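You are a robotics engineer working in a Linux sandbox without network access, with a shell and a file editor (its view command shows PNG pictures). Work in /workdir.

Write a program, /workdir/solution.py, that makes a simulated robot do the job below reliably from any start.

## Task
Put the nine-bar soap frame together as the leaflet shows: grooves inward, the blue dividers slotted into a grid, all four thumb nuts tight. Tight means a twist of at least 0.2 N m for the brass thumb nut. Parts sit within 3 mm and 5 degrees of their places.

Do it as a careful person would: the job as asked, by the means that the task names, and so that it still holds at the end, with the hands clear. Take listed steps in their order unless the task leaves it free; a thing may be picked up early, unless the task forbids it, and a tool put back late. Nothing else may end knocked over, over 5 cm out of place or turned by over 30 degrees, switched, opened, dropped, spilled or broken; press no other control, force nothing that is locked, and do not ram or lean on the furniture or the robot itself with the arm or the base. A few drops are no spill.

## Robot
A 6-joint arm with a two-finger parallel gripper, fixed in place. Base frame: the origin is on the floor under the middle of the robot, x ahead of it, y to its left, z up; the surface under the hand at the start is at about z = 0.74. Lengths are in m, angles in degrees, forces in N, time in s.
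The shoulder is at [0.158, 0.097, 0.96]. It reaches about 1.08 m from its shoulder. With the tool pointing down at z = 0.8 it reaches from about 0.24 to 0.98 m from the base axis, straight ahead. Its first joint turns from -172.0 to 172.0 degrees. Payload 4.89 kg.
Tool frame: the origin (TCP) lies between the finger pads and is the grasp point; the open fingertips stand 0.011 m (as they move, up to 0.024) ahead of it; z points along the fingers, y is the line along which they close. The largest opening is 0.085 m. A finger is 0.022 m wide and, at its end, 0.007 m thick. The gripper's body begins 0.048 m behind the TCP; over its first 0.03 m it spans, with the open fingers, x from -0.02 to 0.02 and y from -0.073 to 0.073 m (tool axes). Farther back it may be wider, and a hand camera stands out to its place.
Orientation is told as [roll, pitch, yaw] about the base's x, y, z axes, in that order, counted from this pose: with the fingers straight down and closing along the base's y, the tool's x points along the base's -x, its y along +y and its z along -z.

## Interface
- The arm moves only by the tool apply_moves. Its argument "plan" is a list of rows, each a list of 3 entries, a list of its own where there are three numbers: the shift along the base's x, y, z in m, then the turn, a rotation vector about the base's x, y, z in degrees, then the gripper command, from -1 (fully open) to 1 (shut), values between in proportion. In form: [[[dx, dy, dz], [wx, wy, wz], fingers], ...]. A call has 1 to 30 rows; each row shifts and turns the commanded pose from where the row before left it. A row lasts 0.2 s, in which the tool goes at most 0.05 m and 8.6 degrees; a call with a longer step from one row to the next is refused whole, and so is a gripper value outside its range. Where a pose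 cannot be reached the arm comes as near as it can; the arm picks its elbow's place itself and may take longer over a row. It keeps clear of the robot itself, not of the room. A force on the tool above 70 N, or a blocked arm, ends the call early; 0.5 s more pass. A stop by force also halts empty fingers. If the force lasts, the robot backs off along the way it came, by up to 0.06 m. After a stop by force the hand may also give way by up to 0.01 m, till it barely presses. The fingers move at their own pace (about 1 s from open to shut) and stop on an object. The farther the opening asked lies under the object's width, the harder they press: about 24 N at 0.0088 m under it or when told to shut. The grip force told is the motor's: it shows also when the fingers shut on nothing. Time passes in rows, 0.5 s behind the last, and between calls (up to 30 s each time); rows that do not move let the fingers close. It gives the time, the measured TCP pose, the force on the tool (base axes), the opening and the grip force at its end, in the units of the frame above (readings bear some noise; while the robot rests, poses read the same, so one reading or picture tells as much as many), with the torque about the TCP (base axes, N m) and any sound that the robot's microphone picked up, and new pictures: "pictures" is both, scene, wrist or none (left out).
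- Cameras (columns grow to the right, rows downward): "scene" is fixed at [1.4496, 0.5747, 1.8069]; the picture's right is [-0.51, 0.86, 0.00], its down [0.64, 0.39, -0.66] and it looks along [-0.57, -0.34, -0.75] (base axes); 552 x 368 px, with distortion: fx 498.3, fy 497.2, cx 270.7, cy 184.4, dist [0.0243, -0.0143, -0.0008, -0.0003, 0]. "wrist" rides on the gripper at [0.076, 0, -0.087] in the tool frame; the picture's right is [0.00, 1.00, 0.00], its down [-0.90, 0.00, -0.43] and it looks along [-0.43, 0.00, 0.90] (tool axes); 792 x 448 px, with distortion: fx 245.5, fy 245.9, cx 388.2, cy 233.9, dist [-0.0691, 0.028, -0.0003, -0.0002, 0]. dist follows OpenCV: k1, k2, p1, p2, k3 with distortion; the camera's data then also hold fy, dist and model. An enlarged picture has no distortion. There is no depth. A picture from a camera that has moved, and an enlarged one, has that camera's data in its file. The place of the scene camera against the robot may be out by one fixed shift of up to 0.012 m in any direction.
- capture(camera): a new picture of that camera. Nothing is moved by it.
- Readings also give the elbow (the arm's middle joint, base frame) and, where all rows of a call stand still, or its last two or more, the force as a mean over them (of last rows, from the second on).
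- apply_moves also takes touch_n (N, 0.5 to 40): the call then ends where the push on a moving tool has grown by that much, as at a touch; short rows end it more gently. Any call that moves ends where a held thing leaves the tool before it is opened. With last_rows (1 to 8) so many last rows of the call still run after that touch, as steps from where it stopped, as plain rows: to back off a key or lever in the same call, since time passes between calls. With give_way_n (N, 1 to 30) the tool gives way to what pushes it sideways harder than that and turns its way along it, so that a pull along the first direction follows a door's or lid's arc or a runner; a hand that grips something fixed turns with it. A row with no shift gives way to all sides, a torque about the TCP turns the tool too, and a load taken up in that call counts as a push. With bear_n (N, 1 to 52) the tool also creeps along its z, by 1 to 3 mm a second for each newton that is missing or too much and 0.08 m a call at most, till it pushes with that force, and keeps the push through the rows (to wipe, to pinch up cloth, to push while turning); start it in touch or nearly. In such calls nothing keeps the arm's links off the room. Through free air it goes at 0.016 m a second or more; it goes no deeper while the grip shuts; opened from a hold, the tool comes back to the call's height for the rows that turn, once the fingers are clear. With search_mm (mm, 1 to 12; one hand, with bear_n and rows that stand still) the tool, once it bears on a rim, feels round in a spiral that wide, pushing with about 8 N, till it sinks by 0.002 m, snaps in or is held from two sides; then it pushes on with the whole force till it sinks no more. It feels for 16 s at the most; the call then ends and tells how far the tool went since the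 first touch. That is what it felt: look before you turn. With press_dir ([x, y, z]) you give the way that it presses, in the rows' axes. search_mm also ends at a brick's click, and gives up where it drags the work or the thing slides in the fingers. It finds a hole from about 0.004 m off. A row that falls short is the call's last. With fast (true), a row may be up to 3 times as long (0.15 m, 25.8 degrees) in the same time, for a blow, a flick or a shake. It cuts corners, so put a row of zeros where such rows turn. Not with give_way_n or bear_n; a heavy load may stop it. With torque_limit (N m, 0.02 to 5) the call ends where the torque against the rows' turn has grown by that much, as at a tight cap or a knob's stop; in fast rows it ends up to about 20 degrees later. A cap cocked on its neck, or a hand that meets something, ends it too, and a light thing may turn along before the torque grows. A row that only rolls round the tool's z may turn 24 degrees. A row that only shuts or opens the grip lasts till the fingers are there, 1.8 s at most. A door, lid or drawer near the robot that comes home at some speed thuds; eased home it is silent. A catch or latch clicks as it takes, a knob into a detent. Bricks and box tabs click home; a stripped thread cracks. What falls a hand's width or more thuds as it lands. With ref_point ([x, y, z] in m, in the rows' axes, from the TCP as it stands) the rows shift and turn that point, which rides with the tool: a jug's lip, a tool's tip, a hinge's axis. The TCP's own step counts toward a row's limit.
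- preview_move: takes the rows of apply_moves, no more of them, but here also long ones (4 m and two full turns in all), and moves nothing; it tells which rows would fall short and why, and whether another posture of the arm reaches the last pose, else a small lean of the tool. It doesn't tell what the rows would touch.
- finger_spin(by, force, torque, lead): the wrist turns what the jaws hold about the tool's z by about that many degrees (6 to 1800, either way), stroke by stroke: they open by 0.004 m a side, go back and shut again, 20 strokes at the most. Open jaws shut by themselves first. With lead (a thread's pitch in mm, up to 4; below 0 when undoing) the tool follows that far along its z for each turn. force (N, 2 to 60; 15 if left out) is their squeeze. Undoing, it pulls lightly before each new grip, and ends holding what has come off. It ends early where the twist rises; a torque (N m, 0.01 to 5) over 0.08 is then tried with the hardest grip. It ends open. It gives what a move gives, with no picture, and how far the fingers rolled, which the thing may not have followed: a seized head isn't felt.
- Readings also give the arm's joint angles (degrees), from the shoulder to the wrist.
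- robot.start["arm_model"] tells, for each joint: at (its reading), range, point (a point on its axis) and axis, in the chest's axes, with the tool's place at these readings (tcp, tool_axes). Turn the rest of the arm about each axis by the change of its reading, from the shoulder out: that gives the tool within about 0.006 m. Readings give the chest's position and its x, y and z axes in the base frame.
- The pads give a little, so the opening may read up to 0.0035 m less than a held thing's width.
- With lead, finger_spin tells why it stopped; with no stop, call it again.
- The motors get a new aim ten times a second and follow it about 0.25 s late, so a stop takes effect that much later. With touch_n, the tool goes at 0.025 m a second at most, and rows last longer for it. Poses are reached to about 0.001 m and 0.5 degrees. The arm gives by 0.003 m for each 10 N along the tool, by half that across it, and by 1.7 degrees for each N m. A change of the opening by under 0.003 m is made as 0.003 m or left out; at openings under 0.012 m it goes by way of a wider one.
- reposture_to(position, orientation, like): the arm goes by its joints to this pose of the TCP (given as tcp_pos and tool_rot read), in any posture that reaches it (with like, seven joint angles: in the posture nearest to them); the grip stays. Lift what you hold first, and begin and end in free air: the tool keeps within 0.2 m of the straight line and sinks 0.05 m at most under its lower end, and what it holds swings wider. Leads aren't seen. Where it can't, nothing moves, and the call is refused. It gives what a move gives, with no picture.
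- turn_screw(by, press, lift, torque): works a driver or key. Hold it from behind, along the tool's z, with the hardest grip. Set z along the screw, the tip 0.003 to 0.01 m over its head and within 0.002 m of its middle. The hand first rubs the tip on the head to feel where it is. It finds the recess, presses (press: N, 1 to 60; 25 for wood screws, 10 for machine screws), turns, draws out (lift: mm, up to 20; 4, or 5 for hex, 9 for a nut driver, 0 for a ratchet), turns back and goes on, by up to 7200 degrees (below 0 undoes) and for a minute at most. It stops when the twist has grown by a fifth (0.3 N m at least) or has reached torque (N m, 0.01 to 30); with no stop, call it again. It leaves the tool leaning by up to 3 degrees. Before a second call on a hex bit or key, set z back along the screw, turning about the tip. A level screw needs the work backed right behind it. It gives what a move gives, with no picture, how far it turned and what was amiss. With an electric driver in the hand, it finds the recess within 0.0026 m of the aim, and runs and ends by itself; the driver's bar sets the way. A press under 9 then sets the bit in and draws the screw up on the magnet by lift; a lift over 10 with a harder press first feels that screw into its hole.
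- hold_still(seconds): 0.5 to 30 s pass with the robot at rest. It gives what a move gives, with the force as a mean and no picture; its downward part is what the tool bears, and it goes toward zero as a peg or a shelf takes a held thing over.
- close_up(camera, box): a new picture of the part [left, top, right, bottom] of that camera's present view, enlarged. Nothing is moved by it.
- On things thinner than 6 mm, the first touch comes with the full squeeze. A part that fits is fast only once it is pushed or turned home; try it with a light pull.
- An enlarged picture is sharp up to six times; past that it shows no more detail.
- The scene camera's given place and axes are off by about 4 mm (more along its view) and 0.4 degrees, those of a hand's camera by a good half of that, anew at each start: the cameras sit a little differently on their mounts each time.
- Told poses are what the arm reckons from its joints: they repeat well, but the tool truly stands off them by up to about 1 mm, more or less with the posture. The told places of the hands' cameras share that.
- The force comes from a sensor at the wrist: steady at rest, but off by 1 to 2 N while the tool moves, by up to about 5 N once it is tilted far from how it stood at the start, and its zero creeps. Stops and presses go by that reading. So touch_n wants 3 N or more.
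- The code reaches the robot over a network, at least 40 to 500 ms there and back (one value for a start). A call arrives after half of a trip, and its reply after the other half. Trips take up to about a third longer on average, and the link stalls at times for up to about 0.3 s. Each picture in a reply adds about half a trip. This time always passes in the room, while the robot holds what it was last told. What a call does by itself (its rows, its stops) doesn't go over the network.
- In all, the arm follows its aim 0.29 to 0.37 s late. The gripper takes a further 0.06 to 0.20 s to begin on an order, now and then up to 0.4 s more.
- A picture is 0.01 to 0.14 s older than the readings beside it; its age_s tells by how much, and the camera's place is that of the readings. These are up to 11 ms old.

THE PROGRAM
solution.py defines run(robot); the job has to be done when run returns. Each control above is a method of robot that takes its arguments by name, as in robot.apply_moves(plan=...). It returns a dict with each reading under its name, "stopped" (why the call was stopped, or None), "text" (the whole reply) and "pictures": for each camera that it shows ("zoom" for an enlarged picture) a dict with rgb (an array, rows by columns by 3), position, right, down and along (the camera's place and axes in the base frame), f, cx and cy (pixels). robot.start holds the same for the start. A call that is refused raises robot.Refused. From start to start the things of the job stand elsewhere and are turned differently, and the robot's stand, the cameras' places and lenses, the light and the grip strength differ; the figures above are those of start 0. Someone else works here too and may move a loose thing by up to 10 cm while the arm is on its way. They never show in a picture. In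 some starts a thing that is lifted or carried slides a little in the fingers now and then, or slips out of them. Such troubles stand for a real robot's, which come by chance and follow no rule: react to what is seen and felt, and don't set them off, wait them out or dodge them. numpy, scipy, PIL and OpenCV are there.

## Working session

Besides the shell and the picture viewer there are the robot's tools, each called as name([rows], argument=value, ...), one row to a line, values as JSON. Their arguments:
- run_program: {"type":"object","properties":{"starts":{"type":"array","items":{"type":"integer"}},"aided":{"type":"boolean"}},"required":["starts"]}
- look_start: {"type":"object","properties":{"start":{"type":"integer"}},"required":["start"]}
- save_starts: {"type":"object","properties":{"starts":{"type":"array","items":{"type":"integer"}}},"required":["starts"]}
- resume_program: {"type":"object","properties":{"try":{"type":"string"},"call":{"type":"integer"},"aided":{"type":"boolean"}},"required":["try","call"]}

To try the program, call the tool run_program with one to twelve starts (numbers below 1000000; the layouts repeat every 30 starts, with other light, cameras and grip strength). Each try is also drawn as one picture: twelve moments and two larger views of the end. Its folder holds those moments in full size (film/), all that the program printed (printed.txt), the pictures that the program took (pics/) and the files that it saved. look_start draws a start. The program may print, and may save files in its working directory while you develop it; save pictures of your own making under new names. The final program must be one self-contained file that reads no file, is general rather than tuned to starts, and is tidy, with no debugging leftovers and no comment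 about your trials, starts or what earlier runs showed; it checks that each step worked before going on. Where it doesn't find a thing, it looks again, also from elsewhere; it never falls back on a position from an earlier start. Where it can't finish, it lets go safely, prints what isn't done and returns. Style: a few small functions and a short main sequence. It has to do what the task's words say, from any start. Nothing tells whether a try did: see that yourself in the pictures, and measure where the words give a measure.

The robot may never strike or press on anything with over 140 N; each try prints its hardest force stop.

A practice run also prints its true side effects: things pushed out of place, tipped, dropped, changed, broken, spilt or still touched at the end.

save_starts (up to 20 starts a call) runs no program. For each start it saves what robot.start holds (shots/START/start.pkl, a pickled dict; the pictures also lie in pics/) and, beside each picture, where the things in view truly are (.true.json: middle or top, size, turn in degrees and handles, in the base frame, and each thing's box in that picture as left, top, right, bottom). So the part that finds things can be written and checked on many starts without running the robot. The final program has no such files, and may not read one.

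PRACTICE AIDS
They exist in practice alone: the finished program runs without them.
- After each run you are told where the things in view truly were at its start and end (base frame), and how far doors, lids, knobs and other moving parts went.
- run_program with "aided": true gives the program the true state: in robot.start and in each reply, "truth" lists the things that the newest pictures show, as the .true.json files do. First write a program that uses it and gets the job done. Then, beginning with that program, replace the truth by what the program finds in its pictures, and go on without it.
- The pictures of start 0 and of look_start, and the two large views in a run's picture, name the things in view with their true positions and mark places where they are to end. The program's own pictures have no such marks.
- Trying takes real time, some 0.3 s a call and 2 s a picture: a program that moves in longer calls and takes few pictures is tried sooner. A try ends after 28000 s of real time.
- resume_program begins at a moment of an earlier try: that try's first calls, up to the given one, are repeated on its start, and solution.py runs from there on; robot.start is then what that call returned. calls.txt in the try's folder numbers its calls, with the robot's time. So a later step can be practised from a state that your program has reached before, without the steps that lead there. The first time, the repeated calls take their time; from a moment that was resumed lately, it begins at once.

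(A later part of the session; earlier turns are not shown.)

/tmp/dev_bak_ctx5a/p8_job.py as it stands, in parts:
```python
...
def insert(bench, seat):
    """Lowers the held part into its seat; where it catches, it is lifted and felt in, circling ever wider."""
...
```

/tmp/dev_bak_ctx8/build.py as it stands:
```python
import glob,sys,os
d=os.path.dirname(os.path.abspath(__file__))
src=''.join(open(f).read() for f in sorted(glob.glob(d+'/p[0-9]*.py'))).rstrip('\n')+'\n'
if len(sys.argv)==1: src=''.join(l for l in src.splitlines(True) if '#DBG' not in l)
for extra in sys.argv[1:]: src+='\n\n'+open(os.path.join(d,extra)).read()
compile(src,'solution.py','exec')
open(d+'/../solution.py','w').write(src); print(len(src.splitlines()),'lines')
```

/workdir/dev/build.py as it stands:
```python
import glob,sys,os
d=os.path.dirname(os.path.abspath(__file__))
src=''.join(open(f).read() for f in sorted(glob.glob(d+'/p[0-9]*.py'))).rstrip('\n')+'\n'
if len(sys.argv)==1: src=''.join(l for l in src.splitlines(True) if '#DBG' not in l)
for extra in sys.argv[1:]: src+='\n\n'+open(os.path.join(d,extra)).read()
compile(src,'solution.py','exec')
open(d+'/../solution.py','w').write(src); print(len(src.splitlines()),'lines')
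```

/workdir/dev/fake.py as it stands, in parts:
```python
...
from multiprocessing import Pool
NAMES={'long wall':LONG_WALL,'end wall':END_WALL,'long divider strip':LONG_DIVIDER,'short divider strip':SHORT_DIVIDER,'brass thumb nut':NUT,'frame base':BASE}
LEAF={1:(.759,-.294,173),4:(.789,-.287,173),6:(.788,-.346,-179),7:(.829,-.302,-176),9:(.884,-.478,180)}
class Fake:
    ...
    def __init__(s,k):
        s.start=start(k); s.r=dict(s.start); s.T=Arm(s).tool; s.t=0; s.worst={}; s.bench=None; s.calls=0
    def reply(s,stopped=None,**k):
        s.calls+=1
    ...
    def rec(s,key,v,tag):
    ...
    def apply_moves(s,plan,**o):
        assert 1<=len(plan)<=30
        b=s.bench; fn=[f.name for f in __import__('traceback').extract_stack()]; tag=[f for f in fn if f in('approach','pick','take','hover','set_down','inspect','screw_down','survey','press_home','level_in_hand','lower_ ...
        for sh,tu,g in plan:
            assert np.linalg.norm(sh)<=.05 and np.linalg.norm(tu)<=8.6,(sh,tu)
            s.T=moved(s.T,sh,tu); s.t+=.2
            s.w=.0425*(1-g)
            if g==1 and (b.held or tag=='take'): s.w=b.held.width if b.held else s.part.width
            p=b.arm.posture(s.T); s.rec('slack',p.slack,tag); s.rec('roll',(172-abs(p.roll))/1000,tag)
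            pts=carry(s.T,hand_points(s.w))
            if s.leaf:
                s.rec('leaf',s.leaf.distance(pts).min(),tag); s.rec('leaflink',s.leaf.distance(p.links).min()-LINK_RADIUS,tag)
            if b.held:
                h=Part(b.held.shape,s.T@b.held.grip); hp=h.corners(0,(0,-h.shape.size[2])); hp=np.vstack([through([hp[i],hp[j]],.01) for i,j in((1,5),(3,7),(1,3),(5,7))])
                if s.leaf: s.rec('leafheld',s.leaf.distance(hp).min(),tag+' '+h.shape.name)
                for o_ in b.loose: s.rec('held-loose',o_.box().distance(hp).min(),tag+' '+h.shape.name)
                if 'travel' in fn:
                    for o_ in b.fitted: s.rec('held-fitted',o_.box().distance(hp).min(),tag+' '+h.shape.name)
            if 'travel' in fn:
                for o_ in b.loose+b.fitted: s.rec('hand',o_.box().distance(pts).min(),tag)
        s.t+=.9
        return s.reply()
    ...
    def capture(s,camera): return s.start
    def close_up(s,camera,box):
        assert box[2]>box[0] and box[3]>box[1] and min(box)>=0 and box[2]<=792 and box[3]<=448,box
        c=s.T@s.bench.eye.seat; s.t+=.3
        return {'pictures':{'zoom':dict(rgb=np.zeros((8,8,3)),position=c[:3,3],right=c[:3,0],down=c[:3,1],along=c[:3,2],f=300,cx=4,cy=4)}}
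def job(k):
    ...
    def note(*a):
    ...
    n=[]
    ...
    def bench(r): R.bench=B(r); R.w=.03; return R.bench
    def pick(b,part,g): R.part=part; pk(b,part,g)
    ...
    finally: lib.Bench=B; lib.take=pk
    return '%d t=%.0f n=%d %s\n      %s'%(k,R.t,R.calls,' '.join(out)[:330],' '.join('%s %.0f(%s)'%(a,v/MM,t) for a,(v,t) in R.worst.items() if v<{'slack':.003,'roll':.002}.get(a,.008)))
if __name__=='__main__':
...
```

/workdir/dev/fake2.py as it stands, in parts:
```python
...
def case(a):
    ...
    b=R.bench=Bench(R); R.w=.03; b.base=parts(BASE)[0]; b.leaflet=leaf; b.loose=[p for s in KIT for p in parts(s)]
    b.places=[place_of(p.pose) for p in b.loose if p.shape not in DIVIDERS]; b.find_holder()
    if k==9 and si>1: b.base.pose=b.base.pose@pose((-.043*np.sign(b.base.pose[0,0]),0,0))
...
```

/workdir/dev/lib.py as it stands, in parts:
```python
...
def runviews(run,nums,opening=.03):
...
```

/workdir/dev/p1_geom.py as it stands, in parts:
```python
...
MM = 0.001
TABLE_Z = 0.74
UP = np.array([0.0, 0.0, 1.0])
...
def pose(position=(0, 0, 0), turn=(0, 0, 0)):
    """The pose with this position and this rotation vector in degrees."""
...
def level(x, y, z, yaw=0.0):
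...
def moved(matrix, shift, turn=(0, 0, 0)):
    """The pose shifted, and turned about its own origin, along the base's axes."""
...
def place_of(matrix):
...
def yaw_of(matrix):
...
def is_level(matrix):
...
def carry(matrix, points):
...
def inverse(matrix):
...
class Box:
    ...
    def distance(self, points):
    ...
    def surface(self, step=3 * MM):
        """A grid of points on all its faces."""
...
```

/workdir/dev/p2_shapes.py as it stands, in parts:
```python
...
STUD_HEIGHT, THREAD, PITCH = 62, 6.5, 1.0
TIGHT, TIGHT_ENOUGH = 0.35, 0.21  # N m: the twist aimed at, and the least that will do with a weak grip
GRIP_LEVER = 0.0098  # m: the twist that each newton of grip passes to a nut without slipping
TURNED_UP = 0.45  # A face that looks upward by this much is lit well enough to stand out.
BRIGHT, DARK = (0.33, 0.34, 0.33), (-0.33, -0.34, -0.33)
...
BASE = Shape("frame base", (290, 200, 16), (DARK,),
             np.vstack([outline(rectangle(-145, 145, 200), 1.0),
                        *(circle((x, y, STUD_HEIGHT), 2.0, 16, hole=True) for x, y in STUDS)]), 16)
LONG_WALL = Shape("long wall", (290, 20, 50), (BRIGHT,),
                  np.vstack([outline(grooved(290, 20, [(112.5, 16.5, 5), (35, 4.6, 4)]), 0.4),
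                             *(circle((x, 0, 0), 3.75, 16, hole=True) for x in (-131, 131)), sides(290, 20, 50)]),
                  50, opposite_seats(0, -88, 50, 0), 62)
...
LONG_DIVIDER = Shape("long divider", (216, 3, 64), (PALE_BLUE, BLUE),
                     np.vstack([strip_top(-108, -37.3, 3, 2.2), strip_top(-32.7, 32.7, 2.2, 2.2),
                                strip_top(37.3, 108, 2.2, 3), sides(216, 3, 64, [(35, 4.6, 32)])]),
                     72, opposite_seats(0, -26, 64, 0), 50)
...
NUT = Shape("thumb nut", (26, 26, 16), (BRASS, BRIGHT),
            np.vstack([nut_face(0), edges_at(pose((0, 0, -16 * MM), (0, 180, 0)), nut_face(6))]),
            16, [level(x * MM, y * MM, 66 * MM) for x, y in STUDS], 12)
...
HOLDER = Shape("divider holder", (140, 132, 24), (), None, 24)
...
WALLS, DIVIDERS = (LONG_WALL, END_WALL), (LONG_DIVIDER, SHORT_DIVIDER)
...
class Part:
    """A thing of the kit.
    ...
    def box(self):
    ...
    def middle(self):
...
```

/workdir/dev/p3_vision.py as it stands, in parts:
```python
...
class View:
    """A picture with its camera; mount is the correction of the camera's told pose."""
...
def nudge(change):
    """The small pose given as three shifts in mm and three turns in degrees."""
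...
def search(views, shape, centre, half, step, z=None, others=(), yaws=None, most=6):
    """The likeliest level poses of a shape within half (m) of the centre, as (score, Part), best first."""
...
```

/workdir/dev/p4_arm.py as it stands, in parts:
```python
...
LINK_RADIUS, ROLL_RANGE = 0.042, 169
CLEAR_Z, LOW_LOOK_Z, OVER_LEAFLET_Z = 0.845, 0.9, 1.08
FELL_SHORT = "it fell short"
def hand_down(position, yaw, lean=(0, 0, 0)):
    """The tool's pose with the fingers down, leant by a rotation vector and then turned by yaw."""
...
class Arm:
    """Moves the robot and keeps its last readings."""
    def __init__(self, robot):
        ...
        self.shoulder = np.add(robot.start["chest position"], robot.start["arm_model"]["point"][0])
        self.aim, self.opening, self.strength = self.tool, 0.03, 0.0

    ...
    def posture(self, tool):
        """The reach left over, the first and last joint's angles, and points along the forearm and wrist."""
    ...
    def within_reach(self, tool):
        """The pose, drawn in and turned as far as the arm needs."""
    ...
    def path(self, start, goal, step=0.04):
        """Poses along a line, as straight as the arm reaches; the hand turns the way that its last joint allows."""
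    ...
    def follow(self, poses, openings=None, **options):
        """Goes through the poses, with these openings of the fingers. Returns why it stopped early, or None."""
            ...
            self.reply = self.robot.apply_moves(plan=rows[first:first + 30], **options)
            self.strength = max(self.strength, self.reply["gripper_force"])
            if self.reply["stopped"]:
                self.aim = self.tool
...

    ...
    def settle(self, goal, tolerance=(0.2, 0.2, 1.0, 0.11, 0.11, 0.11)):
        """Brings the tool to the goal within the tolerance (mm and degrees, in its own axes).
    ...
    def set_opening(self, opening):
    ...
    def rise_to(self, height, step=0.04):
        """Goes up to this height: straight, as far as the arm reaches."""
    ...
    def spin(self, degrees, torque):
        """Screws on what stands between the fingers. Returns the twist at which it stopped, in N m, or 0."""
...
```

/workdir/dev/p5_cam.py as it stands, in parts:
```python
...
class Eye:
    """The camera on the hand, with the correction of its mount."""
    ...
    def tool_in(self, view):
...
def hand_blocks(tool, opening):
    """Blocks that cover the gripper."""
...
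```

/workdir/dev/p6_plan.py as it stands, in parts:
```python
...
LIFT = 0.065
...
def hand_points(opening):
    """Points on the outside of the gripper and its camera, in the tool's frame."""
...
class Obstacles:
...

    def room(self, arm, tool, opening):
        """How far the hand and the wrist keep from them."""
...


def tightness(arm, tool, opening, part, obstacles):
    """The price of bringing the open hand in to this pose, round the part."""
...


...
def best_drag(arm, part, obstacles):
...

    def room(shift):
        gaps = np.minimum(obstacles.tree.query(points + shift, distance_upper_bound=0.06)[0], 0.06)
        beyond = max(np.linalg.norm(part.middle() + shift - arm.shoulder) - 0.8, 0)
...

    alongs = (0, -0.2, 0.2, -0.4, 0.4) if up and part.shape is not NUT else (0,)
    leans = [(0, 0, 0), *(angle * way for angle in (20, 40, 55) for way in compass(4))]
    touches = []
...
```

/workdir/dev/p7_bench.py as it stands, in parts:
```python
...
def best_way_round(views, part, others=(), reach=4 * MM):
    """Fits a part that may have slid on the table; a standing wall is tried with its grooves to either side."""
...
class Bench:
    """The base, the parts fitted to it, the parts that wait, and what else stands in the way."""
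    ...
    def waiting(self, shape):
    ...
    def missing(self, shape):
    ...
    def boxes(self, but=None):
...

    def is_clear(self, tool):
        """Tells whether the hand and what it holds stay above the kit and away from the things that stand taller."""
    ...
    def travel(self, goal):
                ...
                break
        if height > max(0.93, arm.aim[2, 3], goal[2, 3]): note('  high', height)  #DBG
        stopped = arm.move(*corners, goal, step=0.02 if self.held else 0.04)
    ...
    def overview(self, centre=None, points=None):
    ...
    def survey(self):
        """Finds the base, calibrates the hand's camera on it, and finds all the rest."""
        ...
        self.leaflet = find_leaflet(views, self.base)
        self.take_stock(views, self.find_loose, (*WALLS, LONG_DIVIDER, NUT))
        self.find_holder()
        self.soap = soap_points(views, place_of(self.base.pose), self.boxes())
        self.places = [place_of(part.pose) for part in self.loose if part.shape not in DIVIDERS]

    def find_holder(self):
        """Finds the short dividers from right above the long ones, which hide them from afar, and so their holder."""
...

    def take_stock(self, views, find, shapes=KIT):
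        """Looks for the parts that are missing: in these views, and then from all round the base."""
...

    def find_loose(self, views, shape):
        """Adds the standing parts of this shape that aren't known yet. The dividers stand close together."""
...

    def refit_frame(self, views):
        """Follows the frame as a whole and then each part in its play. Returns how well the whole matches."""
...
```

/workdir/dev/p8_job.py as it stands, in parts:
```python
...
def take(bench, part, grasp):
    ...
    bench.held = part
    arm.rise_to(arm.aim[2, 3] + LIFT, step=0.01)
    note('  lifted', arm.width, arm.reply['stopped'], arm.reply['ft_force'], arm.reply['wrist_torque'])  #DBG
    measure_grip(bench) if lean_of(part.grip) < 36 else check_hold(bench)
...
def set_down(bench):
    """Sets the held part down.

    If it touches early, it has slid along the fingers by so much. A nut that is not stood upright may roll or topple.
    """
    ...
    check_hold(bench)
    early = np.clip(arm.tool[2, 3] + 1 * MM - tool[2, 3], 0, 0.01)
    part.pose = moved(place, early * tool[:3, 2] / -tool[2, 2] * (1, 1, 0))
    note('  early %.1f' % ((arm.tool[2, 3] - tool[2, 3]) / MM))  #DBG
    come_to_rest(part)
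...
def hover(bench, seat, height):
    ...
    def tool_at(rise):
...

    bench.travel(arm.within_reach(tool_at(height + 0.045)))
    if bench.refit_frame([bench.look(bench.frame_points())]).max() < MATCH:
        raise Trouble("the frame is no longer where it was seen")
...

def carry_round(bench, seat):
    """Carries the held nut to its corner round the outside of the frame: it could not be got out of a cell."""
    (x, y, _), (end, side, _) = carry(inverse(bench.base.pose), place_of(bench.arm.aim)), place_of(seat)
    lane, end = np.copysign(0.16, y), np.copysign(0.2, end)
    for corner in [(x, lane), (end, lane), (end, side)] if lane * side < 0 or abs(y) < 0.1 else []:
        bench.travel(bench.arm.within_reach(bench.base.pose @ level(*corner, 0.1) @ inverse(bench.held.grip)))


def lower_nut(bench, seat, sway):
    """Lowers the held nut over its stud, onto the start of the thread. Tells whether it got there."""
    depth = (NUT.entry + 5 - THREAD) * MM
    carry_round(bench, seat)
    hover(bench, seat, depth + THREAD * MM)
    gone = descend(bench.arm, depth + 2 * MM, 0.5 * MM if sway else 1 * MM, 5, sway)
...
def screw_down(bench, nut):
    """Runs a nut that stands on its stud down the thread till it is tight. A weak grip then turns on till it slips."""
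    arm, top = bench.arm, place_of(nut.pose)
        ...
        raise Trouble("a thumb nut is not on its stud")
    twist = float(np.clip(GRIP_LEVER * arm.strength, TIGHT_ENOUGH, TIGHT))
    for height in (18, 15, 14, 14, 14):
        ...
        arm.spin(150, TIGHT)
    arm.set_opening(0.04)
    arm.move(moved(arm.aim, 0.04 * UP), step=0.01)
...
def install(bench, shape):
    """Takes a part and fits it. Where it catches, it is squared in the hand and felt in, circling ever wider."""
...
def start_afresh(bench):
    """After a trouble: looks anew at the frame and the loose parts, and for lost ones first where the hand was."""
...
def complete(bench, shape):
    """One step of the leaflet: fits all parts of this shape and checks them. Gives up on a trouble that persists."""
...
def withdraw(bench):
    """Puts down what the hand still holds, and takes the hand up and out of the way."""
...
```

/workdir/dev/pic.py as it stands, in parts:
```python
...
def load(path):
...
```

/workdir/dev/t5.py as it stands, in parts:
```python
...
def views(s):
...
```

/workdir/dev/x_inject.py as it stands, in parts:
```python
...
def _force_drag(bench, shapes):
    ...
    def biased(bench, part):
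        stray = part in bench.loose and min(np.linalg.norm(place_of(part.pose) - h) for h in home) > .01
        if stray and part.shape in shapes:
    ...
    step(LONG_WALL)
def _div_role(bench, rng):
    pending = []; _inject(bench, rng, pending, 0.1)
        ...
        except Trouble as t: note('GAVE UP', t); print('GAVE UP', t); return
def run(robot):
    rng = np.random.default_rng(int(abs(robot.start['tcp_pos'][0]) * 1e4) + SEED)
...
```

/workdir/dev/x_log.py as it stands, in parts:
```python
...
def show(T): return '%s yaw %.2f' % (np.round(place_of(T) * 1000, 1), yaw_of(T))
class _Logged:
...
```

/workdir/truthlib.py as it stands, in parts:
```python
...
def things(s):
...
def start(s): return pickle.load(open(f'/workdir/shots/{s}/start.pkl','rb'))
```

```bash
cd /workdir/dev
python3 - <<'E'
def sub(p,*pairs):
    s=open(p).read()
    for a,b in pairs:
        assert s.count(a)==1,(p,a,s.count(a)); s=s.replace(a,b)
    open(p,'w').write(s)
def between(p,a,b):
    s=open(p).read(); i=s.index(a); return s[i:s.index(b,i)]
sub('p2_shapes.py',("GRIP_LEVER = 0.0098  # m: the twist that each newton of grip passes to a nut without slipping\n",""),
 ("# N m: the twist aimed at, and the least that will do with a weak grip","# N m: the twist aimed at, and the least that will do"))
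sub('p4_arm.py',("self.aim, self.opening, self.strength = self.tool, 0.03, 0.0","self.aim, self.opening = self.tool, 0.03"),
 ("            self.strength = max(self.strength, self.reply[\"gripper_force\"])\n",""),
 ("CLEAR_Z, LOW_LOOK_Z, OVER_LEAFLET_Z = 0.845, 0.9, 1.08","NUT_Z, CLEAR_Z, LOW_LOOK_Z, OVER_LEAFLET_Z = 0.765, 0.845, 0.9, 1.08"))
sub('p6_plan.py',(between('p6_plan.py','    def room(self, arm, tool, opening):','def tightness'),
'''    def gaps(self, points, most):
        return np.minimum(self.tree.query(points, distance_upper_bound=most)[0], most)

    def room(self, arm, tool, opening):
        """How far the hand and the wrist keep from them."""
        hand, links = carry(tool, hand_points(opening)), arm.posture(tool).links
        return min(self.gaps(hand, 0.02).min(), 3 * min(hand[:, 2].min() - TABLE_Z, self.base.distance(hand).min()),
                   self.gaps(links, 0.07).min() - LINK_RADIUS - 5 * MM)


'''),
("gaps = np.minimum(obstacles.tree.query(points + shift, distance_upper_bound=0.06)[0], 0.06)","gaps = obstacles.gaps(points + shift, 0.06)"),
("for angle in (20, 40, 55)","for angle in (20, 40, 55, 68)"))
sub('p7_bench.py',(between('p7_bench.py','    def is_clear(self, tool):','        if height > max(0.93'),
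'''    def is_clear(self, tool, obstacles):
        """Tells whether the hand and what it holds keep away from all things, and above the kit unless with a nut."""
        points = carry(tool, hand_points(self.arm.opening))
        if self.held:
            points = np.vstack([points, Part(self.held.shape, tool @ self.held.grip).box().surface(0.01)])
        floor = NUT_Z if self.held and self.held.shape is NUT else CLEAR_Z
        return (points[:, 2].min() > floor and obstacles.gaps(points, 0.02).min() > 12 * MM
                and obstacles.gaps(self.arm.posture(tool).links, 0.07).min() > LINK_RADIUS)

    def travel(self, goal):
        """Goes up as far as is needed to clear everything, across, and down to the goal."""
        arm, obstacles = self.arm, self.obstacles()
        for height in np.arange(min(arm.aim[2, 3], goal[2, 3]), 1.2, 0.01):
            corners = [arm.within_reach(moved(tool, (height - tool[2, 3]) * UP)) if tool[2, 3] < height else tool
                       for tool in (arm.aim, goal)]
            if all(self.is_clear(tool, obstacles) for tool in [corners[0], *arm.path(*corners)]):
                break
'''),
(between('p7_bench.py','        self.take_stock(views, self.find_loose, (*WALLS','        self.soap = '),
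'''        self.take_stock(views, self.find_standing, (*WALLS, NUT))
        self.find_holder(views)
'''),
(between('p7_bench.py','    def find_holder(self):','    def take_stock'),
'''    def find_holder(self, views):
        """Finds the dividers, which hide each other from afar, from right above them; and so their holder."""
        for _, guess in self.sightings(views, LONG_DIVIDER, 0.48)[:3]:
            close = self.overview(guess.middle(), guess.corners(125))
            for shape in DIVIDERS:
                self.find_standing(close, shape, 0.12, guess.middle())
            if dividers := [part for part in self.loose if part.shape in DIVIDERS]:
                x, y, _ = np.mean([part.middle() for part in dividers], axis=0)
                self.holder = [Part(HOLDER, level(x, y, TABLE_Z + HOLDER.rest * MM, yaw_of(dividers[0].pose)))]
                return

'''),
(between('p7_bench.py','    def find_loose(self, views, shape):','    def refit_frame'),
'''    def sightings(self, views, shape, half, centre=None):
        """Where the views seem to show a standing part that isn't known yet, as (score, Part), best first."""
        centre = place_of(self.eye.tool_in(views[0])) if centre is None else centre
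        screen, found = [part.box() for part in self.leaflet], []
        for score, part in search(views, shape, centre, half, 2 * MM, others=screen, most=14):
            if all(other.box().distance(part.box().surface(0.01)).min() > 2 * MM for other in self.fitted + self.loose):
                found.append((score + best_way_round(views, part, self.boxes()), part))
        found.sort(key=lambda hit: -hit[0])
        note('search', shape.name, [(round(float(score), 2), show(part.pose)) for score, part in found[:self.missing(shape) + 1]])  #DBG
        return found

    def find_standing(self, views, shape, half=0.48, centre=None):
        """Adds the missing parts of this shape that stand as they were laid out."""
        if self.missing(shape) > 0:
            hits = self.sightings(views, shape, half, centre)[:self.missing(shape)]
            self.loose += [part for score, part in hits if score > (1.0 if shape is LONG_WALL else 1.33)]

'''))
sub('p8_job.py',("    arm.rise_to(arm.aim[2, 3] + LIFT, step=0.01)\n","    arm.rise_to(arm.aim[2, 3] + (0.03 if part.shape is NUT else LIFT), step=0.01)\n"),
("    If it touches early, it has slid along the fingers by so much. A nut","    If it touches early, it has slid along the fingers. A nut"),
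(between('p8_job.py',"    early = np.clip(","    note('  early"),
'''    slide = np.clip((arm.tool[2, 3] + 1 * MM - tool[2, 3]) / -tool[2, 2], 0, 8 * MM)
    part.pose = moved(place, slide * tool[:3, 2] * (1, 1, 0))
'''),
("    bench.travel(arm.within_reach(tool_at(height + 0.045)))\n","    bench.travel(arm.within_reach(tool_at(height + (0.012 if part.shape is NUT else 0.045))))\n"),
(between('p8_job.py','def carry_round','def lower_nut'),
'''def carry_round(bench, seat):
    """Carries the held nut to its corner low over the table, and round the frame: it could not be got out of a cell."""
    arm, obstacles = bench.arm, bench.obstacles()
    (x, y, _), (stud_x, stud_y, _) = carry(inverse(bench.base.pose), place_of(arm.aim)), place_of(seat)
    lane, end = np.copysign(0.16, y), np.copysign(0.2, stud_x)
    corners = [(x, lane)] if abs(y) < 0.13 else []
    for corner in corners + ([(stud_x, lane)] if lane * stud_y > 0 else [(end, lane), (end, stud_y)]):
        places = [bench.base.pose @ level(*corner, height * MM) for height in range(30, 121, 10)]
        tools = [arm.within_reach(place @ inverse(bench.held.grip)) for place in places]
        bench.travel(next((tool for tool in tools if bench.is_clear(tool, obstacles)), tools[-1]))


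'''),
(between('p8_job.py','    twist = float(','    arm.set_opening(0.04)'),
'''    for height in (18, 15, 14, 14, 14, 14):
        arm.settle(hand_down(top + height * MM * UP, yaw), (0.4, 0.4, 1.0, 0.3, 0.3, 5))
        nut.tight = arm.spin(1800, TIGHT_ENOUGH) >= TIGHT_ENOUGH
        if nut.tight or arm.width < 0.03:
            break
    if nut.tight:
        arm.spin(150, TIGHT)
'''),
('"""Runs a nut that stands on its stud down the thread till it is tight. A weak grip then turns on till it slips."""',
 '"""Runs a nut down its stud till it is tight enough, and turns on till it is quite tight or the fingers slip."""'))
s=open('fake.py').read()
s=s.replace("if 'travel' in fn:\n                    for o_ in b.fitted: s.rec('held-fitted'","if b.held.shape is NUT and 'carry_round' in fn: s.nutz.append(hp[:,2].min())\n                if 'travel' in fn:\n                    for o_ in b.fitted: s.rec('held-fitted'").replace("s.calls=0\n","s.calls=0; s.nutz=[]\n",1)
s=s.replace("return '%d t=%.0f n=%d %s","out.append('nutz mean %.0f max %.0f'%((np.mean(R.nutz)-.74)/MM,(max(R.nutz)-.74)/MM))\n    return '%d t=%.0f n=%d %s")
s=s.replace("for o_ in b.loose+b.fitted: s.rec('hand'","for o_ in b.loose+b.fitted+b.holder: s.rec('hand'")
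open('fake.py','w').write(s)
s=open('fake2.py').read().replace("; b.find_holder()","; b.holder=[Part(HOLDER,level(*np.mean([p.middle() for p in b.loose if p.shape in DIVIDERS],axis=0)[:2],.764,yaw_of(b.waiting(LONG_DIVIDER)[0].pose)))]"); open('fake2.py','w').write(s)
E
grep -n "find_loose\|strength" p*.py; time python3 fake.py 2>&1 | sed -E 's/^([0-9]+ t=[0-9]+ n=[0-9]+).* sd /\1 /' | cut -c1-200
```

```text
0 t=611 n=210 tn tn tn tn nutz mean 32 max 40
      hand 8(lower_nut)
1 t=644 n=222 tn tn tn tn(0,0,20)r9c15 nutz mean 34 max 40
      hand 3(lower_nut)
2 t=572 n=198 tn tn tn tn nutz mean 33 max 40
3 t=576 n=200 tn tn tn tn nutz mean 30 max 30
4 t=597 n=209 tn tn tn tn nutz mean 46 max 100
      hand 6(lower_nut)
5 t=623 n=218 tn tn tn tn nutz mean 32 max 40
6 t=571 n=200 tn tn tn tn nutz mean 49 max 100
7 t=577 n=200 tn tn tn tn nutz mean 42 max 100
8 t=575 n=202 tn tn tn tn nutz mean 32 max 40
9 t=627 n=213 tn tn tn tn nutz mean 47 max 100
      slack 2(set_down)
10 t=616 n=212 tn tn tn tn nutz mean 31 max 40
11 t=610 n=213 tn tn tn tn nutz mean 32 max 40
12 t=567 n=199 tn tn tn tn nutz mean 32 max 40
      hand 8(lower_nut)
13 t=570 n=200 tn tn tn tn nutz mean 33 max 40
      hand 8(lower_nut)
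14 t=569 n=199 tn tn tn tn nutz mean 32 max 40
15 t=566 n=199 tn tn tn tn nutz mean 37 max 50
      hand 8(lower_nut)
16 t=609 n=213 tn tn tn tn nutz mean 32 max 40
17 t=613 n=212 tn tn tn tn nutz mean 32 max 40
18 t=586 n=201 sd(0,0,-6)r17c4 tn tn tn tn nutz mean 32 max 40
19 t=585 n=203 tn tn tn tn nutz mean 32 max 40
20 t=611 n=211 tn tn tn tn nutz mean 32 max 40
      slack 2(set_down) hand 5(lower_nut)
21 t=587 n=201 tn tn tn tn nutz mean 32 max 40
22 t=558 n=198 tn tn tn tn nutz mean 32 max 40
23 t=569 n=200 tn tn tn tn nutz mean 32 max 40
24 t=607 n=212 tn tn tn tn nutz mean 32 max 40
25 t=592 n=208 tn tn tn tn nutz mean 30 max 30
      hand 7(lower_nut)
26 t=575 n=201 tn tn tn tn nutz mean 32 max 40
27 t=578 n=202 tn tn tn tn(0,0,5)r9c5 nutz mean 48 max 100
28 t=582 n=200 tn tn tn tn nutz mean 33 max 40
29 t=567 n=200 tn tn tn tn nutz mean 32 max 40
real	3m59.027s
user	7m37.308s
sys	0m0.784s
```

```bash
cd /workdir/dev; sed -i 's/for tool in \[corners\[0\], \*arm.path(\*corners)\]/for tool in [corners[0], *arm.path(*corners, 0.015)]/' p7_bench.py
python3 - <<'E'
s=open('fake.py').read()
s=s.replace("s.rec('hand',o_.box().distance(pts).min(),tag)","s.rec('hand',o_.box().distance(pts).min(),tag+' '+o_.shape.name+str(np.round(carry(inverse(b.base.pose),place_of(s.T))/MM)))")
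open('fake.py','w').write(s)
E
python3 fake.py 1 4 20 25 | sed -E 's/^([0-9]+ t=[0-9]+ n=[0-9]+).* sd /\1 /' | cut -c1-200
```

```text
1 t=644 n=222 tn tn tn tn(0,0,20)r9c15 nutz mean 34 max 40
      hand 3(lower_nut thumb nut[-198.  -80.   52.])
4 t=597 n=209 tn tn tn tn nutz mean 46 max 100
      hand 6(lower_nut thumb nut[-122. -154.   40.])
20 t=611 n=211 tn tn tn tn nutz mean 32 max 40
      slack 2(set_down) hand 5(lower_nut thumb nut[ 134. -151.   40.])
25 t=592 n=208 tn tn tn tn nutz mean 30 max 30
      hand 7(lower_nut thumb nut[-190. -120.   40.])
```

```bash
cd /workdir/dev; python3 - <<'E'
s=open('p7_bench.py').read()
a="        points = carry(tool, hand_points(self.arm.opening))\n"
assert a in s
s=s.replace(a,"        points = carry(tool, hand_points(self.held.width if self.held else self.arm.opening))\n")
open('p7_bench.py','w').write(s)
E
python3 fake.py 1 4 20 25 | sed -E 's/^([0-9]+ t=[0-9]+ n=[0-9]+).* sd /\1 /' | cut -c1-200
cat > t14.py <<'E'
# offline: find_holder on the saved close views of run 026
import lib,re,sys; from lib import *; sys.path.insert(0,'..'); from truthlib import *
for k in (0,1,2,3,4,7,10,11,16,17,18,25):
    log=open(f'../runs/026_start{k}/log.txt').read()
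    mount=nudge(np.array([float(x) for x in re.search(r'calibrated.*\[(.*?)\]\n',log)[1].split()]))
    n=int(re.search(r'\[(\d+)\] search short',log)[1])
    calls=[l for l in open(f'../runs/026_start{k}/replies.txt') if l.startswith('[') and ' close_up ' in l[:20]]
    i=[int(l[1:l.index(']')]) for l in calls].index(n)
    vs=runviews(f'026_start{k}',[i-2,i-1,i])
    for v in vs: v.mount=mount
    b=Bench.__new__(Bench); b.leaflet=[]; b.fitted=[]; b.loose=[]; b.held=None; b.base=Part(BASE,level(5,5,0))
    th=[t for t in things(k) if 'long divider' in t['name']]; c=np.array(th[0]['centre'])
    out=[]; lib.note=lambda *a:out.append([s for s,_ in a[2]])
    for s in DIVIDERS: b.find_standing(vs,s,.12,c)
    T=[t for t in things(k) if 'divider strip' in t['name']]
    print(k,out,[round(min(np.linalg.norm(p.middle()-t['centre']) for t in T if p.shape.name in t['name'])*1000,1) for p in b.loose])
E
python3 t14.py
```

```text
1 t=644 n=222 tn tn tn tn(0,0,20)r9c15 nutz mean 36 max 50
4 t=597 n=209 tn tn tn tn nutz mean 47 max 100
20 t=611 n=211 tn tn tn tn nutz mean 37 max 50
      slack 2(set_down)
25 t=592 n=208 tn tn tn tn nutz mean 35 max 50
0 [[1.29, 1.24, 0.68], [1.27, 1.24, 0.94]] []
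1 [[1.48, 1.48, 0.78], [1.63, 1.59, 0.54]] [np.float64(0.2), np.float64(0.2), np.float64(1.0), np.float64(1.8)]
2 [[1.45, 1.31, 0.74], [1.35, 1.31, 1.17]] [np.float64(0.8), np.float64(2.1)]
3 [[1.23, 1.21, 0.58], [1.31, 1.24, 1.03]] []
4 [[1.28, 1.27, 0.75], [1.39, 1.34, 1.2]] [np.float64(1.7), np.float64(1.3)]
7 [[1.19, 1.19, 0.7], [1.22, 1.19, 0.96]] []
10 [[1.24, 1.2, 0.61], [1.23, 1.18, 0.95]] []
11 [[1.25, 1.23, 0.57], [1.35, 1.32, 1.19]] [np.float64(1.8)]
16 [[1.26, 1.23, 0.66], [1.3, 1.23, 0.79]] []
17 [[1.07, 1.07, 0.61], [1.08, 1.0, 1.0]] []
18 [[1.51, 1.41, 0.69], [1.4, 1.34, 0.49]] [np.float64(2.0), np.float64(1.5), np.float64(1.9), np.float64(2.5)]
25 [[1.35, 1.28, 0.55], [1.36, 1.28, 0.64]] [np.float64(0.4), np.float64(1.5)]
```

```bash
cd /workdir/dev; for k in 0 3 7 17; do grep "search short" ../runs/026_start$k/log.txt | cut -c1-200; done; sed -i 's/for s in DIVIDERS: b.find_standing(vs,s,.12,c)/for s in DIVIDERS: b.find_standing(vs,s,float(sys.argv[1]),c)/; s/for k in (0,1,2,3,4,7,10,11,16,17,18,25)/for k in map(int,sys.argv[2:])/' t14.py; python3 t14.py .48 0 17; ls ../runs/026_start17/pics | head -30; grep -E "close_up|capture" ../runs/026_start17/replies.txt | cut -c1-100 | head -12
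```

```text
[20] search short divider [(1.67, '[418.7  88.5 812. ] yaw 85.84'), (1.63, '[384.8  91.1 812. ] yaw 85.91'), (0.79, '[ 837.2 -157.9  812. ] yaw 126.21')]
[20] search short divider [(1.62, '[484.1 118.5 812. ] yaw 84.00'), (1.62, '[450.3 121.9 812. ] yaw 83.98'), (0.85, '[ 643.2 -166.6  812. ] yaw 175.74')]
[20] search short divider [(1.67, '[523.3 -48.9 812. ] yaw 100.62'), (1.64, '[489.9 -55.2 812. ] yaw 100.62'), (0.64, '[ 785.6 -195.9  812. ] yaw 5.84')]
[20] search short divider [(1.68, '[785.7 139.7 812. ] yaw 44.01'), (1.53, '[762.2 164.  812. ] yaw 44.00'), (0.79, '[414.1 432.  812. ] yaw 47.44')]
0 [[1.29, 1.24, 0.68], [1.27, 1.24, 0.94]] []
17 [[1.07, 1.07, 0.61], [1.08, 1.0, 1.0]] []
000_scene.json
000_scene.png
000_wrist.json
000_wrist.png
002_scene.json
002_scene.png
005_zoom.json
005_zoom.png
007_zoom.json
007_zoom.png
010_zoom.json
010_zoom.png
012_zoom.json
012_zoom.png
015_zoom.json
015_zoom.png
017_zoom.json
017_zoom.png
020_zoom.json
020_zoom.png
022_zoom.json
022_zoom.png
025_zoom.json
025_zoom.png
028_zoom.json
028_zoom.png
033_zoom.json
033_zoom.png
036_zoom.json
036_zoom.png
[2] capture {'camera': 'scene'} 0 cpu 1 taken
[4] close_up {'camera': 'wrist', 'box': [0, 0, 792, 358]} 0 cpu 2 1.01 times; it has an f, cx and cy
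[6] close_up {'camera': 'wrist', 'box': [0, 0, 792, 358]} 0 cpu 2 1.01 times; it has an f, cx and cy
[8] close_up {'camera': 'wrist', 'box': [0, 0, 792, 358]} 0 cpu 2 1.01 times; it has an f, cx and cy
[10] close_up {'camera': 'wrist', 'box': [187, 49, 728, 339]} 0 cpu 3 1.42 times; it has an f, cx an
[12] close_up {'camera': 'wrist', 'box': [181, 0, 590, 358]} 0 cpu 3 1.20 times; it has an f, cx and
[14] close_up {'camera': 'wrist', 'box': [188, 48, 731, 339]} 0 cpu 3 1.41 times; it has an f, cx an
[16] close_up {'camera': 'wrist', 'box': [262, 0, 520, 311]} 0 cpu 34 1.39 times; it has an f, cx an
[18] close_up {'camera': 'wrist', 'box': [195, 62, 582, 263]} 0 cpu 35 1.96 times; it has an f, cx a
[20] close_up {'camera': 'wrist', 'box': [260, 0, 518, 311]} 0 cpu 35 1.39 times; it has an f, cx an
[22] close_up {'camera': 'wrist', 'box': [316, 0, 463, 358]} 0 cpu 43 1.21 times; it has an f, cx an
[26] close_up {'camera': 'wrist', 'box': [205, 0, 574, 358]} 0 cpu 43 1.20 times; it has an f, cx an
```

```bash
cd /workdir/dev; cat >> lib.py <<'E'
def trueviews(run,calls):
    """Views exactly as the program had them at these close_up calls of a logged run."""
    import json
    d=_d+f'/../runs/{run}/'; lines=[l for l in open(d+'replies.txt') if l.startswith('[')]
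    log=open(d+'log.txt').read(); mount=nudge(np.array([float(x) for x in re.search(r'calibrated.*\[(.*?)\]\n',log)[1].split()]))
    def pic(f): j=json.load(open(f[:-3]+'json')); j['rgb']=cv2.imread(f)[...,::-1]; return j
    import sys; sys.path.insert(0,_d+'/..'); from truthlib import start
    st=start(int(run.split('start')[1]))
    class R: pass
    r=R(); r.start=st; arm=Arm(r); eye=Eye(arm); fs=sorted(glob.glob(d+'pics/*zoom.png')); k=0; out=[]
    for l in lines:
        n=int(l[1:l.index(']')]); m=re.search(r'tcp_pos: (\[.*?\]).*?tool_rot: (\[.*?\]).*?grip_width: ([\d.-]+)',l)
        if m: arm.reply=dict(tcp_pos=eval(m[1]),tool_rot=eval(m[2]),grip_width=float(m[3]))
        if ' close_up ' in l[:20]:
            if n in calls:
                v=View(pic(fs[k]),mount); v.told=moved(v.told,place_of(arm.tool)-place_of(eye.tool_in(v))); v.blockers=hand_blocks(eye.tool_in(v),arm.width); v.tool=arm.tool; out.append(v)
            k+=1
    return out
E
python3 - <<'E'
s=open('t14.py').read()
s=s.replace("vs=runviews(f'026_start{k}',[i-2,i-1,i])","vs=trueviews(f'026_start{k}',[n-4,n-2,n])").replace("    for v in vs: v.mount=mount\n","").replace("round(min(np.linalg.norm(p.middle()-t['centre']) for t in T if p.shape.name in t['name'])*1000,1)","round(float(min(np.linalg.norm(p.middle()-t['centre']) for t in T if p.shape.name in t['name'])*1000),1)")
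open('t14.py','w').write(s)
E
python3 t14.py .12 0 1 2 3 4 7 10 11 16 17 18 25
```

```text
0 [[1.66, 1.62, 0.78], [1.68, 1.62, 0.66]] [1.4, 0.9, 0.9, 0.8]
1 [[1.59, 1.56, 0.65], [1.73, 1.66, 0.58]] [0.8, 0.4, 1.3, 0.6]
2 [[1.63, 1.62, 0.73], [1.58, 1.47, 0.57]] [0.3, 0.4, 1.6, 1.6]
3 [[1.67, 1.45, 0.66], [1.68, 1.65, 0.53]] [1.1, 0.9, 1.9, 1.5]
4 [[1.68, 1.67, 0.79], [1.63, 1.44, 0.4]] [0.5, 1.1, 1.7, 1.3]
7 [[1.67, 1.59, 0.77], [1.65, 1.62, 0.37]] [0.7, 0.9, 0.3, 1.2]
10 [[1.74, 1.68, 0.78], [1.66, 0.67, 0.43]] [1.0, 1.2, 0.7]
11 [[1.66, 1.53, 0.84], [1.64, 0.76, 0.34]] [0.6, 0.3, 1.2]
16 [[1.72, 1.62, 0.78], [1.8, 1.72, 0.48]] [1.2, 0.8, 2.3, 1.7]
17 [[1.7, 1.61, 0.73], [1.68, 1.57, 0.62]] [0.4, 0.8, 1.7, 1.0]
18 [[1.52, 1.37, 0.72], [1.59, 1.58, 0.55]] [1.3, 1.9, 2.2, 1.5]
25 [[1.7, 1.65, 0.77], [1.66, 1.66, 0.64]] [0.5, 0.1, 1.7, 1.5]
```

```bash
cd /workdir/dev; for k in 10 11; do grep "search short" ../runs/026_start$k/log.txt | cut -c1-200; done; sed 's/out.append(\[s for s,_ in a\[2\]\])/out.append(a[2])/' t14.py > /tmp/t14b.py; cp /tmp/t14b.py t14b.py; python3 t14b.py .12 10 11; python3 t14b.py .16 10 11; rm t14b.py
```

```text
[20] search short divider [(1.71, '[818.2  87.9 812. ] yaw 47.81'), (1.64, '[843.3  65.1 812. ] yaw 47.81'), (0.79, '[588.4 460.2 812. ] yaw 39.82')]
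[20] search short divider [(1.67, '[422.2 -84.3 812. ] yaw 94.88'), (1.64, '[456.  -81.5 812. ] yaw 94.87'), (0.95, '[ 305.  -267.9  812. ] yaw -0.05')]
10 [[(1.74, '[794.79 109.02 812.  ] yaw 47.79 rp [-0.  0.]'), (1.68, '[769.65 131.87 812.  ] yaw 47.79 rp [ 0. -0.]'), (0.78, '[861.54  85.15 812.  ] yaw 47.81 rp [-0.  0.]')], [(1.66, '[843.32  65.05 812.  ] yaw 47.81 rp [-0.  0.]'), (0.67, '[807.74  76.29 812.  ] yaw 47.79 rp [-0. -0.]'), (0.43, '[871.08 146.3  812.  ] yaw 47.93 rp [-0.  0.]')]] [1.0, 1.2, 0.7]
11 [[(1.66, '[487.43 -78.77 812.  ] yaw 94.88 rp [0. 0.]'), (1.53, '[521.27 -75.84 812.  ] yaw 94.86 rp [0. 0.]'), (0.84, '[ 458.29 -108.48  812.  ] yaw 94.87 rp [ 0. -0.]')], [(1.64, '[422.19 -84.33 812.  ] yaw 94.88 rp [0. 0.]'), (0.76, '[454.88 -68.33 812.  ] yaw 94.88 rp [0. 0.]'), (0.34, '[ 405.88 -122.94  812.  ] yaw 89.97 rp [-0. -0.]')]] [0.6, 0.3, 1.2]
10 [[(1.74, '[794.79 109.02 812.  ] yaw 47.79 rp [-0.  0.]'), (1.68, '[769.65 131.87 812.  ] yaw 47.79 rp [ 0. -0.]'), (0.78, '[861.54  85.15 812.  ] yaw 47.81 rp [-0.  0.]')], [(1.66, '[843.32  65.05 812.  ] yaw 47.81 rp [-0.  0.]'), (0.67, '[807.74  76.29 812.  ] yaw 47.79 rp [-0. -0.]'), (0.62, '[779.91  -5.03 812.  ] yaw 47.91 rp [-0. -0.]')]] [1.0, 1.2, 0.7]
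11 [[(1.66, '[487.43 -78.77 812.  ] yaw 94.88 rp [0. 0.]'), (1.53, '[521.27 -75.84 812.  ] yaw 94.86 rp [0. 0.]'), (0.84, '[ 458.29 -108.48  812.  ] yaw 94.87 rp [ 0. -0.]')], [(1.64, '[422.19 -84.33 812.  ] yaw 94.88 rp [0. 0.]'), (0.76, '[454.88 -68.33 812.  ] yaw 94.88 rp [0. 0.]'), (0.43, '[ 675.77 -198.16  812.  ] yaw 1.68 rp [-0. -0.]')]] [0.6, 0.3, 1.2]
```

```bash
cd /workdir/dev; python3 - <<'E'
s=open('p7_bench.py').read()
a="                found.append((score + best_way_round(views, part, self.boxes()), part))\n"
assert a in s
s=s.replace(a,"""                shifts = (0, -8, 8, -16, 16) if shape in DIVIDERS else (0,)
                trials = [Part(shape, part.pose @ pose((shift * MM, 0, 0))) for shift in shifts]
                matches = [best_way_round(views, trial, self.boxes()) for trial in trials]
                found.append((score + max(matches), trials[np.argmax(matches)]))
""")
open('p7_bench.py','w').write(s)
E
time python3 t14.py .12 0 1 2 3 4 7 10 11 16 17 18 25;  python3 t14.py .121 10 11 17 18
```

```text
0 [[1.66, 1.62, 0.78], [1.68, 1.62, 0.66]] [1.4, 0.9, 0.9, 0.8]
1 [[1.59, 1.56, 0.79], [1.73, 1.66, 0.66]] [0.8, 0.4, 1.3, 0.6]
2 [[1.63, 1.62, 0.73], [1.58, 1.47, 0.57]] [0.3, 0.4, 1.6, 1.6]
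3 [[1.67, 1.45, 0.66], [1.68, 1.65, 0.61]] [1.1, 0.9, 1.9, 1.5]
4 [[1.68, 1.67, 0.79], [1.63, 1.44, 0.63]] [0.5, 1.1, 1.7, 1.3]
7 [[1.67, 1.59, 0.77], [1.65, 1.62, 0.59]] [0.7, 0.9, 0.3, 1.2]
10 [[1.74, 1.68, 0.81], [1.66, 1.66, 0.5]] [1.0, 1.2, 0.7, 0.8]
11 [[1.66, 1.53, 0.84], [1.64, 1.58, 0.58]] [0.6, 0.3, 1.2, 1.1]
16 [[1.72, 1.62, 0.78], [1.8, 1.72, 0.59]] [1.2, 0.8, 2.3, 1.7]
17 [[1.7, 1.61, 0.73], [1.68, 1.57, 0.62]] [0.4, 0.8, 1.7, 1.0]
18 [[1.52, 1.37, 0.72], [1.59, 1.58, 0.55]] [1.3, 1.9, 2.2, 1.5]
25 [[1.7, 1.65, 0.77], [1.66, 1.66, 0.64]] [0.5, 0.1, 1.7, 1.5]
10 [[1.74, 1.68, 0.81], [1.66, 1.66, 0.5]] [1.0, 1.2, 0.7, 0.8]
11 [[1.66, 1.53, 0.84], [1.64, 1.58, 0.58]] [0.6, 0.3, 1.2, 1.1]
17 [[1.7, 1.61, 0.73], [1.68, 1.57, 0.62]] [0.4, 0.8, 1.7, 1.0]
18 [[1.52, 1.37, 0.72], [1.59, 1.58, 0.55]] [1.3, 1.9, 2.2, 1.5]
real	2m20.672s
user	2m19.343s
sys	0m0.145s
```

```bash
cd /workdir/dev; sed -i 's/if score > (1.0 if shape is LONG_WALL else 1.33)\]/if score > (1.33 if shape in (END_WALL, NUT) else 1.1)]/' p7_bench.py
python3 - <<'E'
import sys; sys.path.insert(0,'..'); from truthlib import *
s=open('x_inject.py').read()
s=s[:s.index('def run(robot):')]
s=s.replace("stray = part in bench.loose and min(np.linalg.norm(place_of(part.pose) - h) for h in home) > .01","stray = part in bench.loose and (min(np.linalg.norm(place_of(part.pose) - h) for h in home) > .01 or not is_level(part.pose))")
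roles={k:'_div_role' for k in (0,5,6,12,13,14,19,21)}; roles.update({k:'_side_role' for k in (7,20,28)}); roles[4]='_torque_role'
s+='''def _one_wall(bench):
    for _ in range(4):
        try: install(bench, LONG_WALL); break
        except Trouble as t: note('TROUBLE', t); start_afresh(bench)
    wall = bench.fitted[0]; free = bench.free_seats
    mine = [s for s in NUT.seats if s[1, 3] * wall.seat[1, 3] > 0]; allowed = {NUT: mine[:1]}
    bench.free_seats = lambda shape: [s for s in free(shape) if any(s is m for m in allowed.get(shape, ()))]
    bench.missing = lambda shape: len(free(shape)) - len(bench.waiting(shape)) - (bench.held is not None and bench.held.shape is shape)
    return mine, allowed
def _side_role(bench, rng):
    global stances
    mine, allowed = _one_wall(bench); _force_drag(bench, []); real = stances
    for k in (1, 2):
        allowed[NUT] = mine[:k]
        try:
            stances = lambda shape: [(0, p) for price, p in real(shape) if price == 100]
            try: pick(bench, NUT); set_down(bench)
            finally: stances = real
            note('ON SIDE')
        except Trouble as t: note('TROUBLE', t); start_afresh(bench)
        try: complete(bench, NUT); note('DONE'); print('DONE')
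        except Trouble as t: note('GAVE UP', t); print('GAVE UP', t); return
def _torque_role(bench, rng):
    mine, allowed = _one_wall(bench); arm = bench.arm; spin = arm.spin
    def truth():
        r = arm.robot.close_up(camera='wrist', box=[300, 150, 480, 300]); th = r['truth']; th = th if isinstance(th, list) else th['things']
        return [t['yaw'] for t in th if 'nut' in t['name'] and t['centre'][2] > .8]
    def gentle(degrees, torque):
        note('YAW', truth())
        if torque == TIGHT:
            arm.set_opening(0); arm.follow(3 * [arm.aim]); note('ZERO', arm.reply['wrist_torque'], arm.reply['gripper_force'])
            for k in range(16):
                arm.follow([arm.aim @ pose(turn=(0, 0, 2))] * 3); note('STEP', k, arm.reply['tool_rot'][2], arm.reply['wrist_torque'][2], truth())
            arm.set_opening(.04); arm.follow(3 * [arm.aim]); note('OPEN', arm.reply['wrist_torque'], truth())
            return torque
        return torque if spin(degrees, 0.07) else 0
    arm.spin = gentle
    install(bench, NUT)
def run(robot):
    rng = np.random.default_rng(int(abs(robot.start['tcp_pos'][0]) * 1e4) + SEED)
    bench = Bench(_Logged(robot)); bench.survey()
    ROLES[min(ROLES, key=lambda k: np.linalg.norm(np.subtract(k, robot.start['tcp_pos'])))](bench, rng)
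    withdraw(bench)
SEED = 2
ROLES = {'''+', '.join('%s: %s'%(tuple(float(x) for x in start(k)['tcp_pos']),r) for k,r in roles.items())+'}\n'
open('x_inject.py','w').write(s)
E
tail -2 x_inject.py | cut -c1-600; python3 build.py x_log.py x_inject.py; python3 fake.py 3 | cut -c1-200
```

```text
SEED = 2
ROLES = {(0.4578, -0.2142, 1.0078): _div_role, (0.3322, -0.3855, 1.0167): _div_role, (0.3744, 0.3829, 0.9937): _div_role, (0.4571, -0.0833, 1.0022): _div_role, (0.5512, 0.1006, 1.0791): _div_role, (0.5317, 0.1759, 1.0386): _div_role, (0.4654, -0.0952, 1.0657): _div_role, (0.4704, -0.3277, 1.0839): _div_role, (0.4329, -0.2693, 1.0633): _side_role, (0.4881, 0.2454, 1.0107): _side_role, (0.3818, 0.3551, 1.0392): _side_role, (0.5314, 0.178, 1.0101): _torque_role}
2003 lines
3 t=576 n=200 lw(0,-16,0)r20c16 lw(0,-36,0)r9c37 ew ew ld ld sd sd tn tn tn tn nutz mean 32 max 40
```

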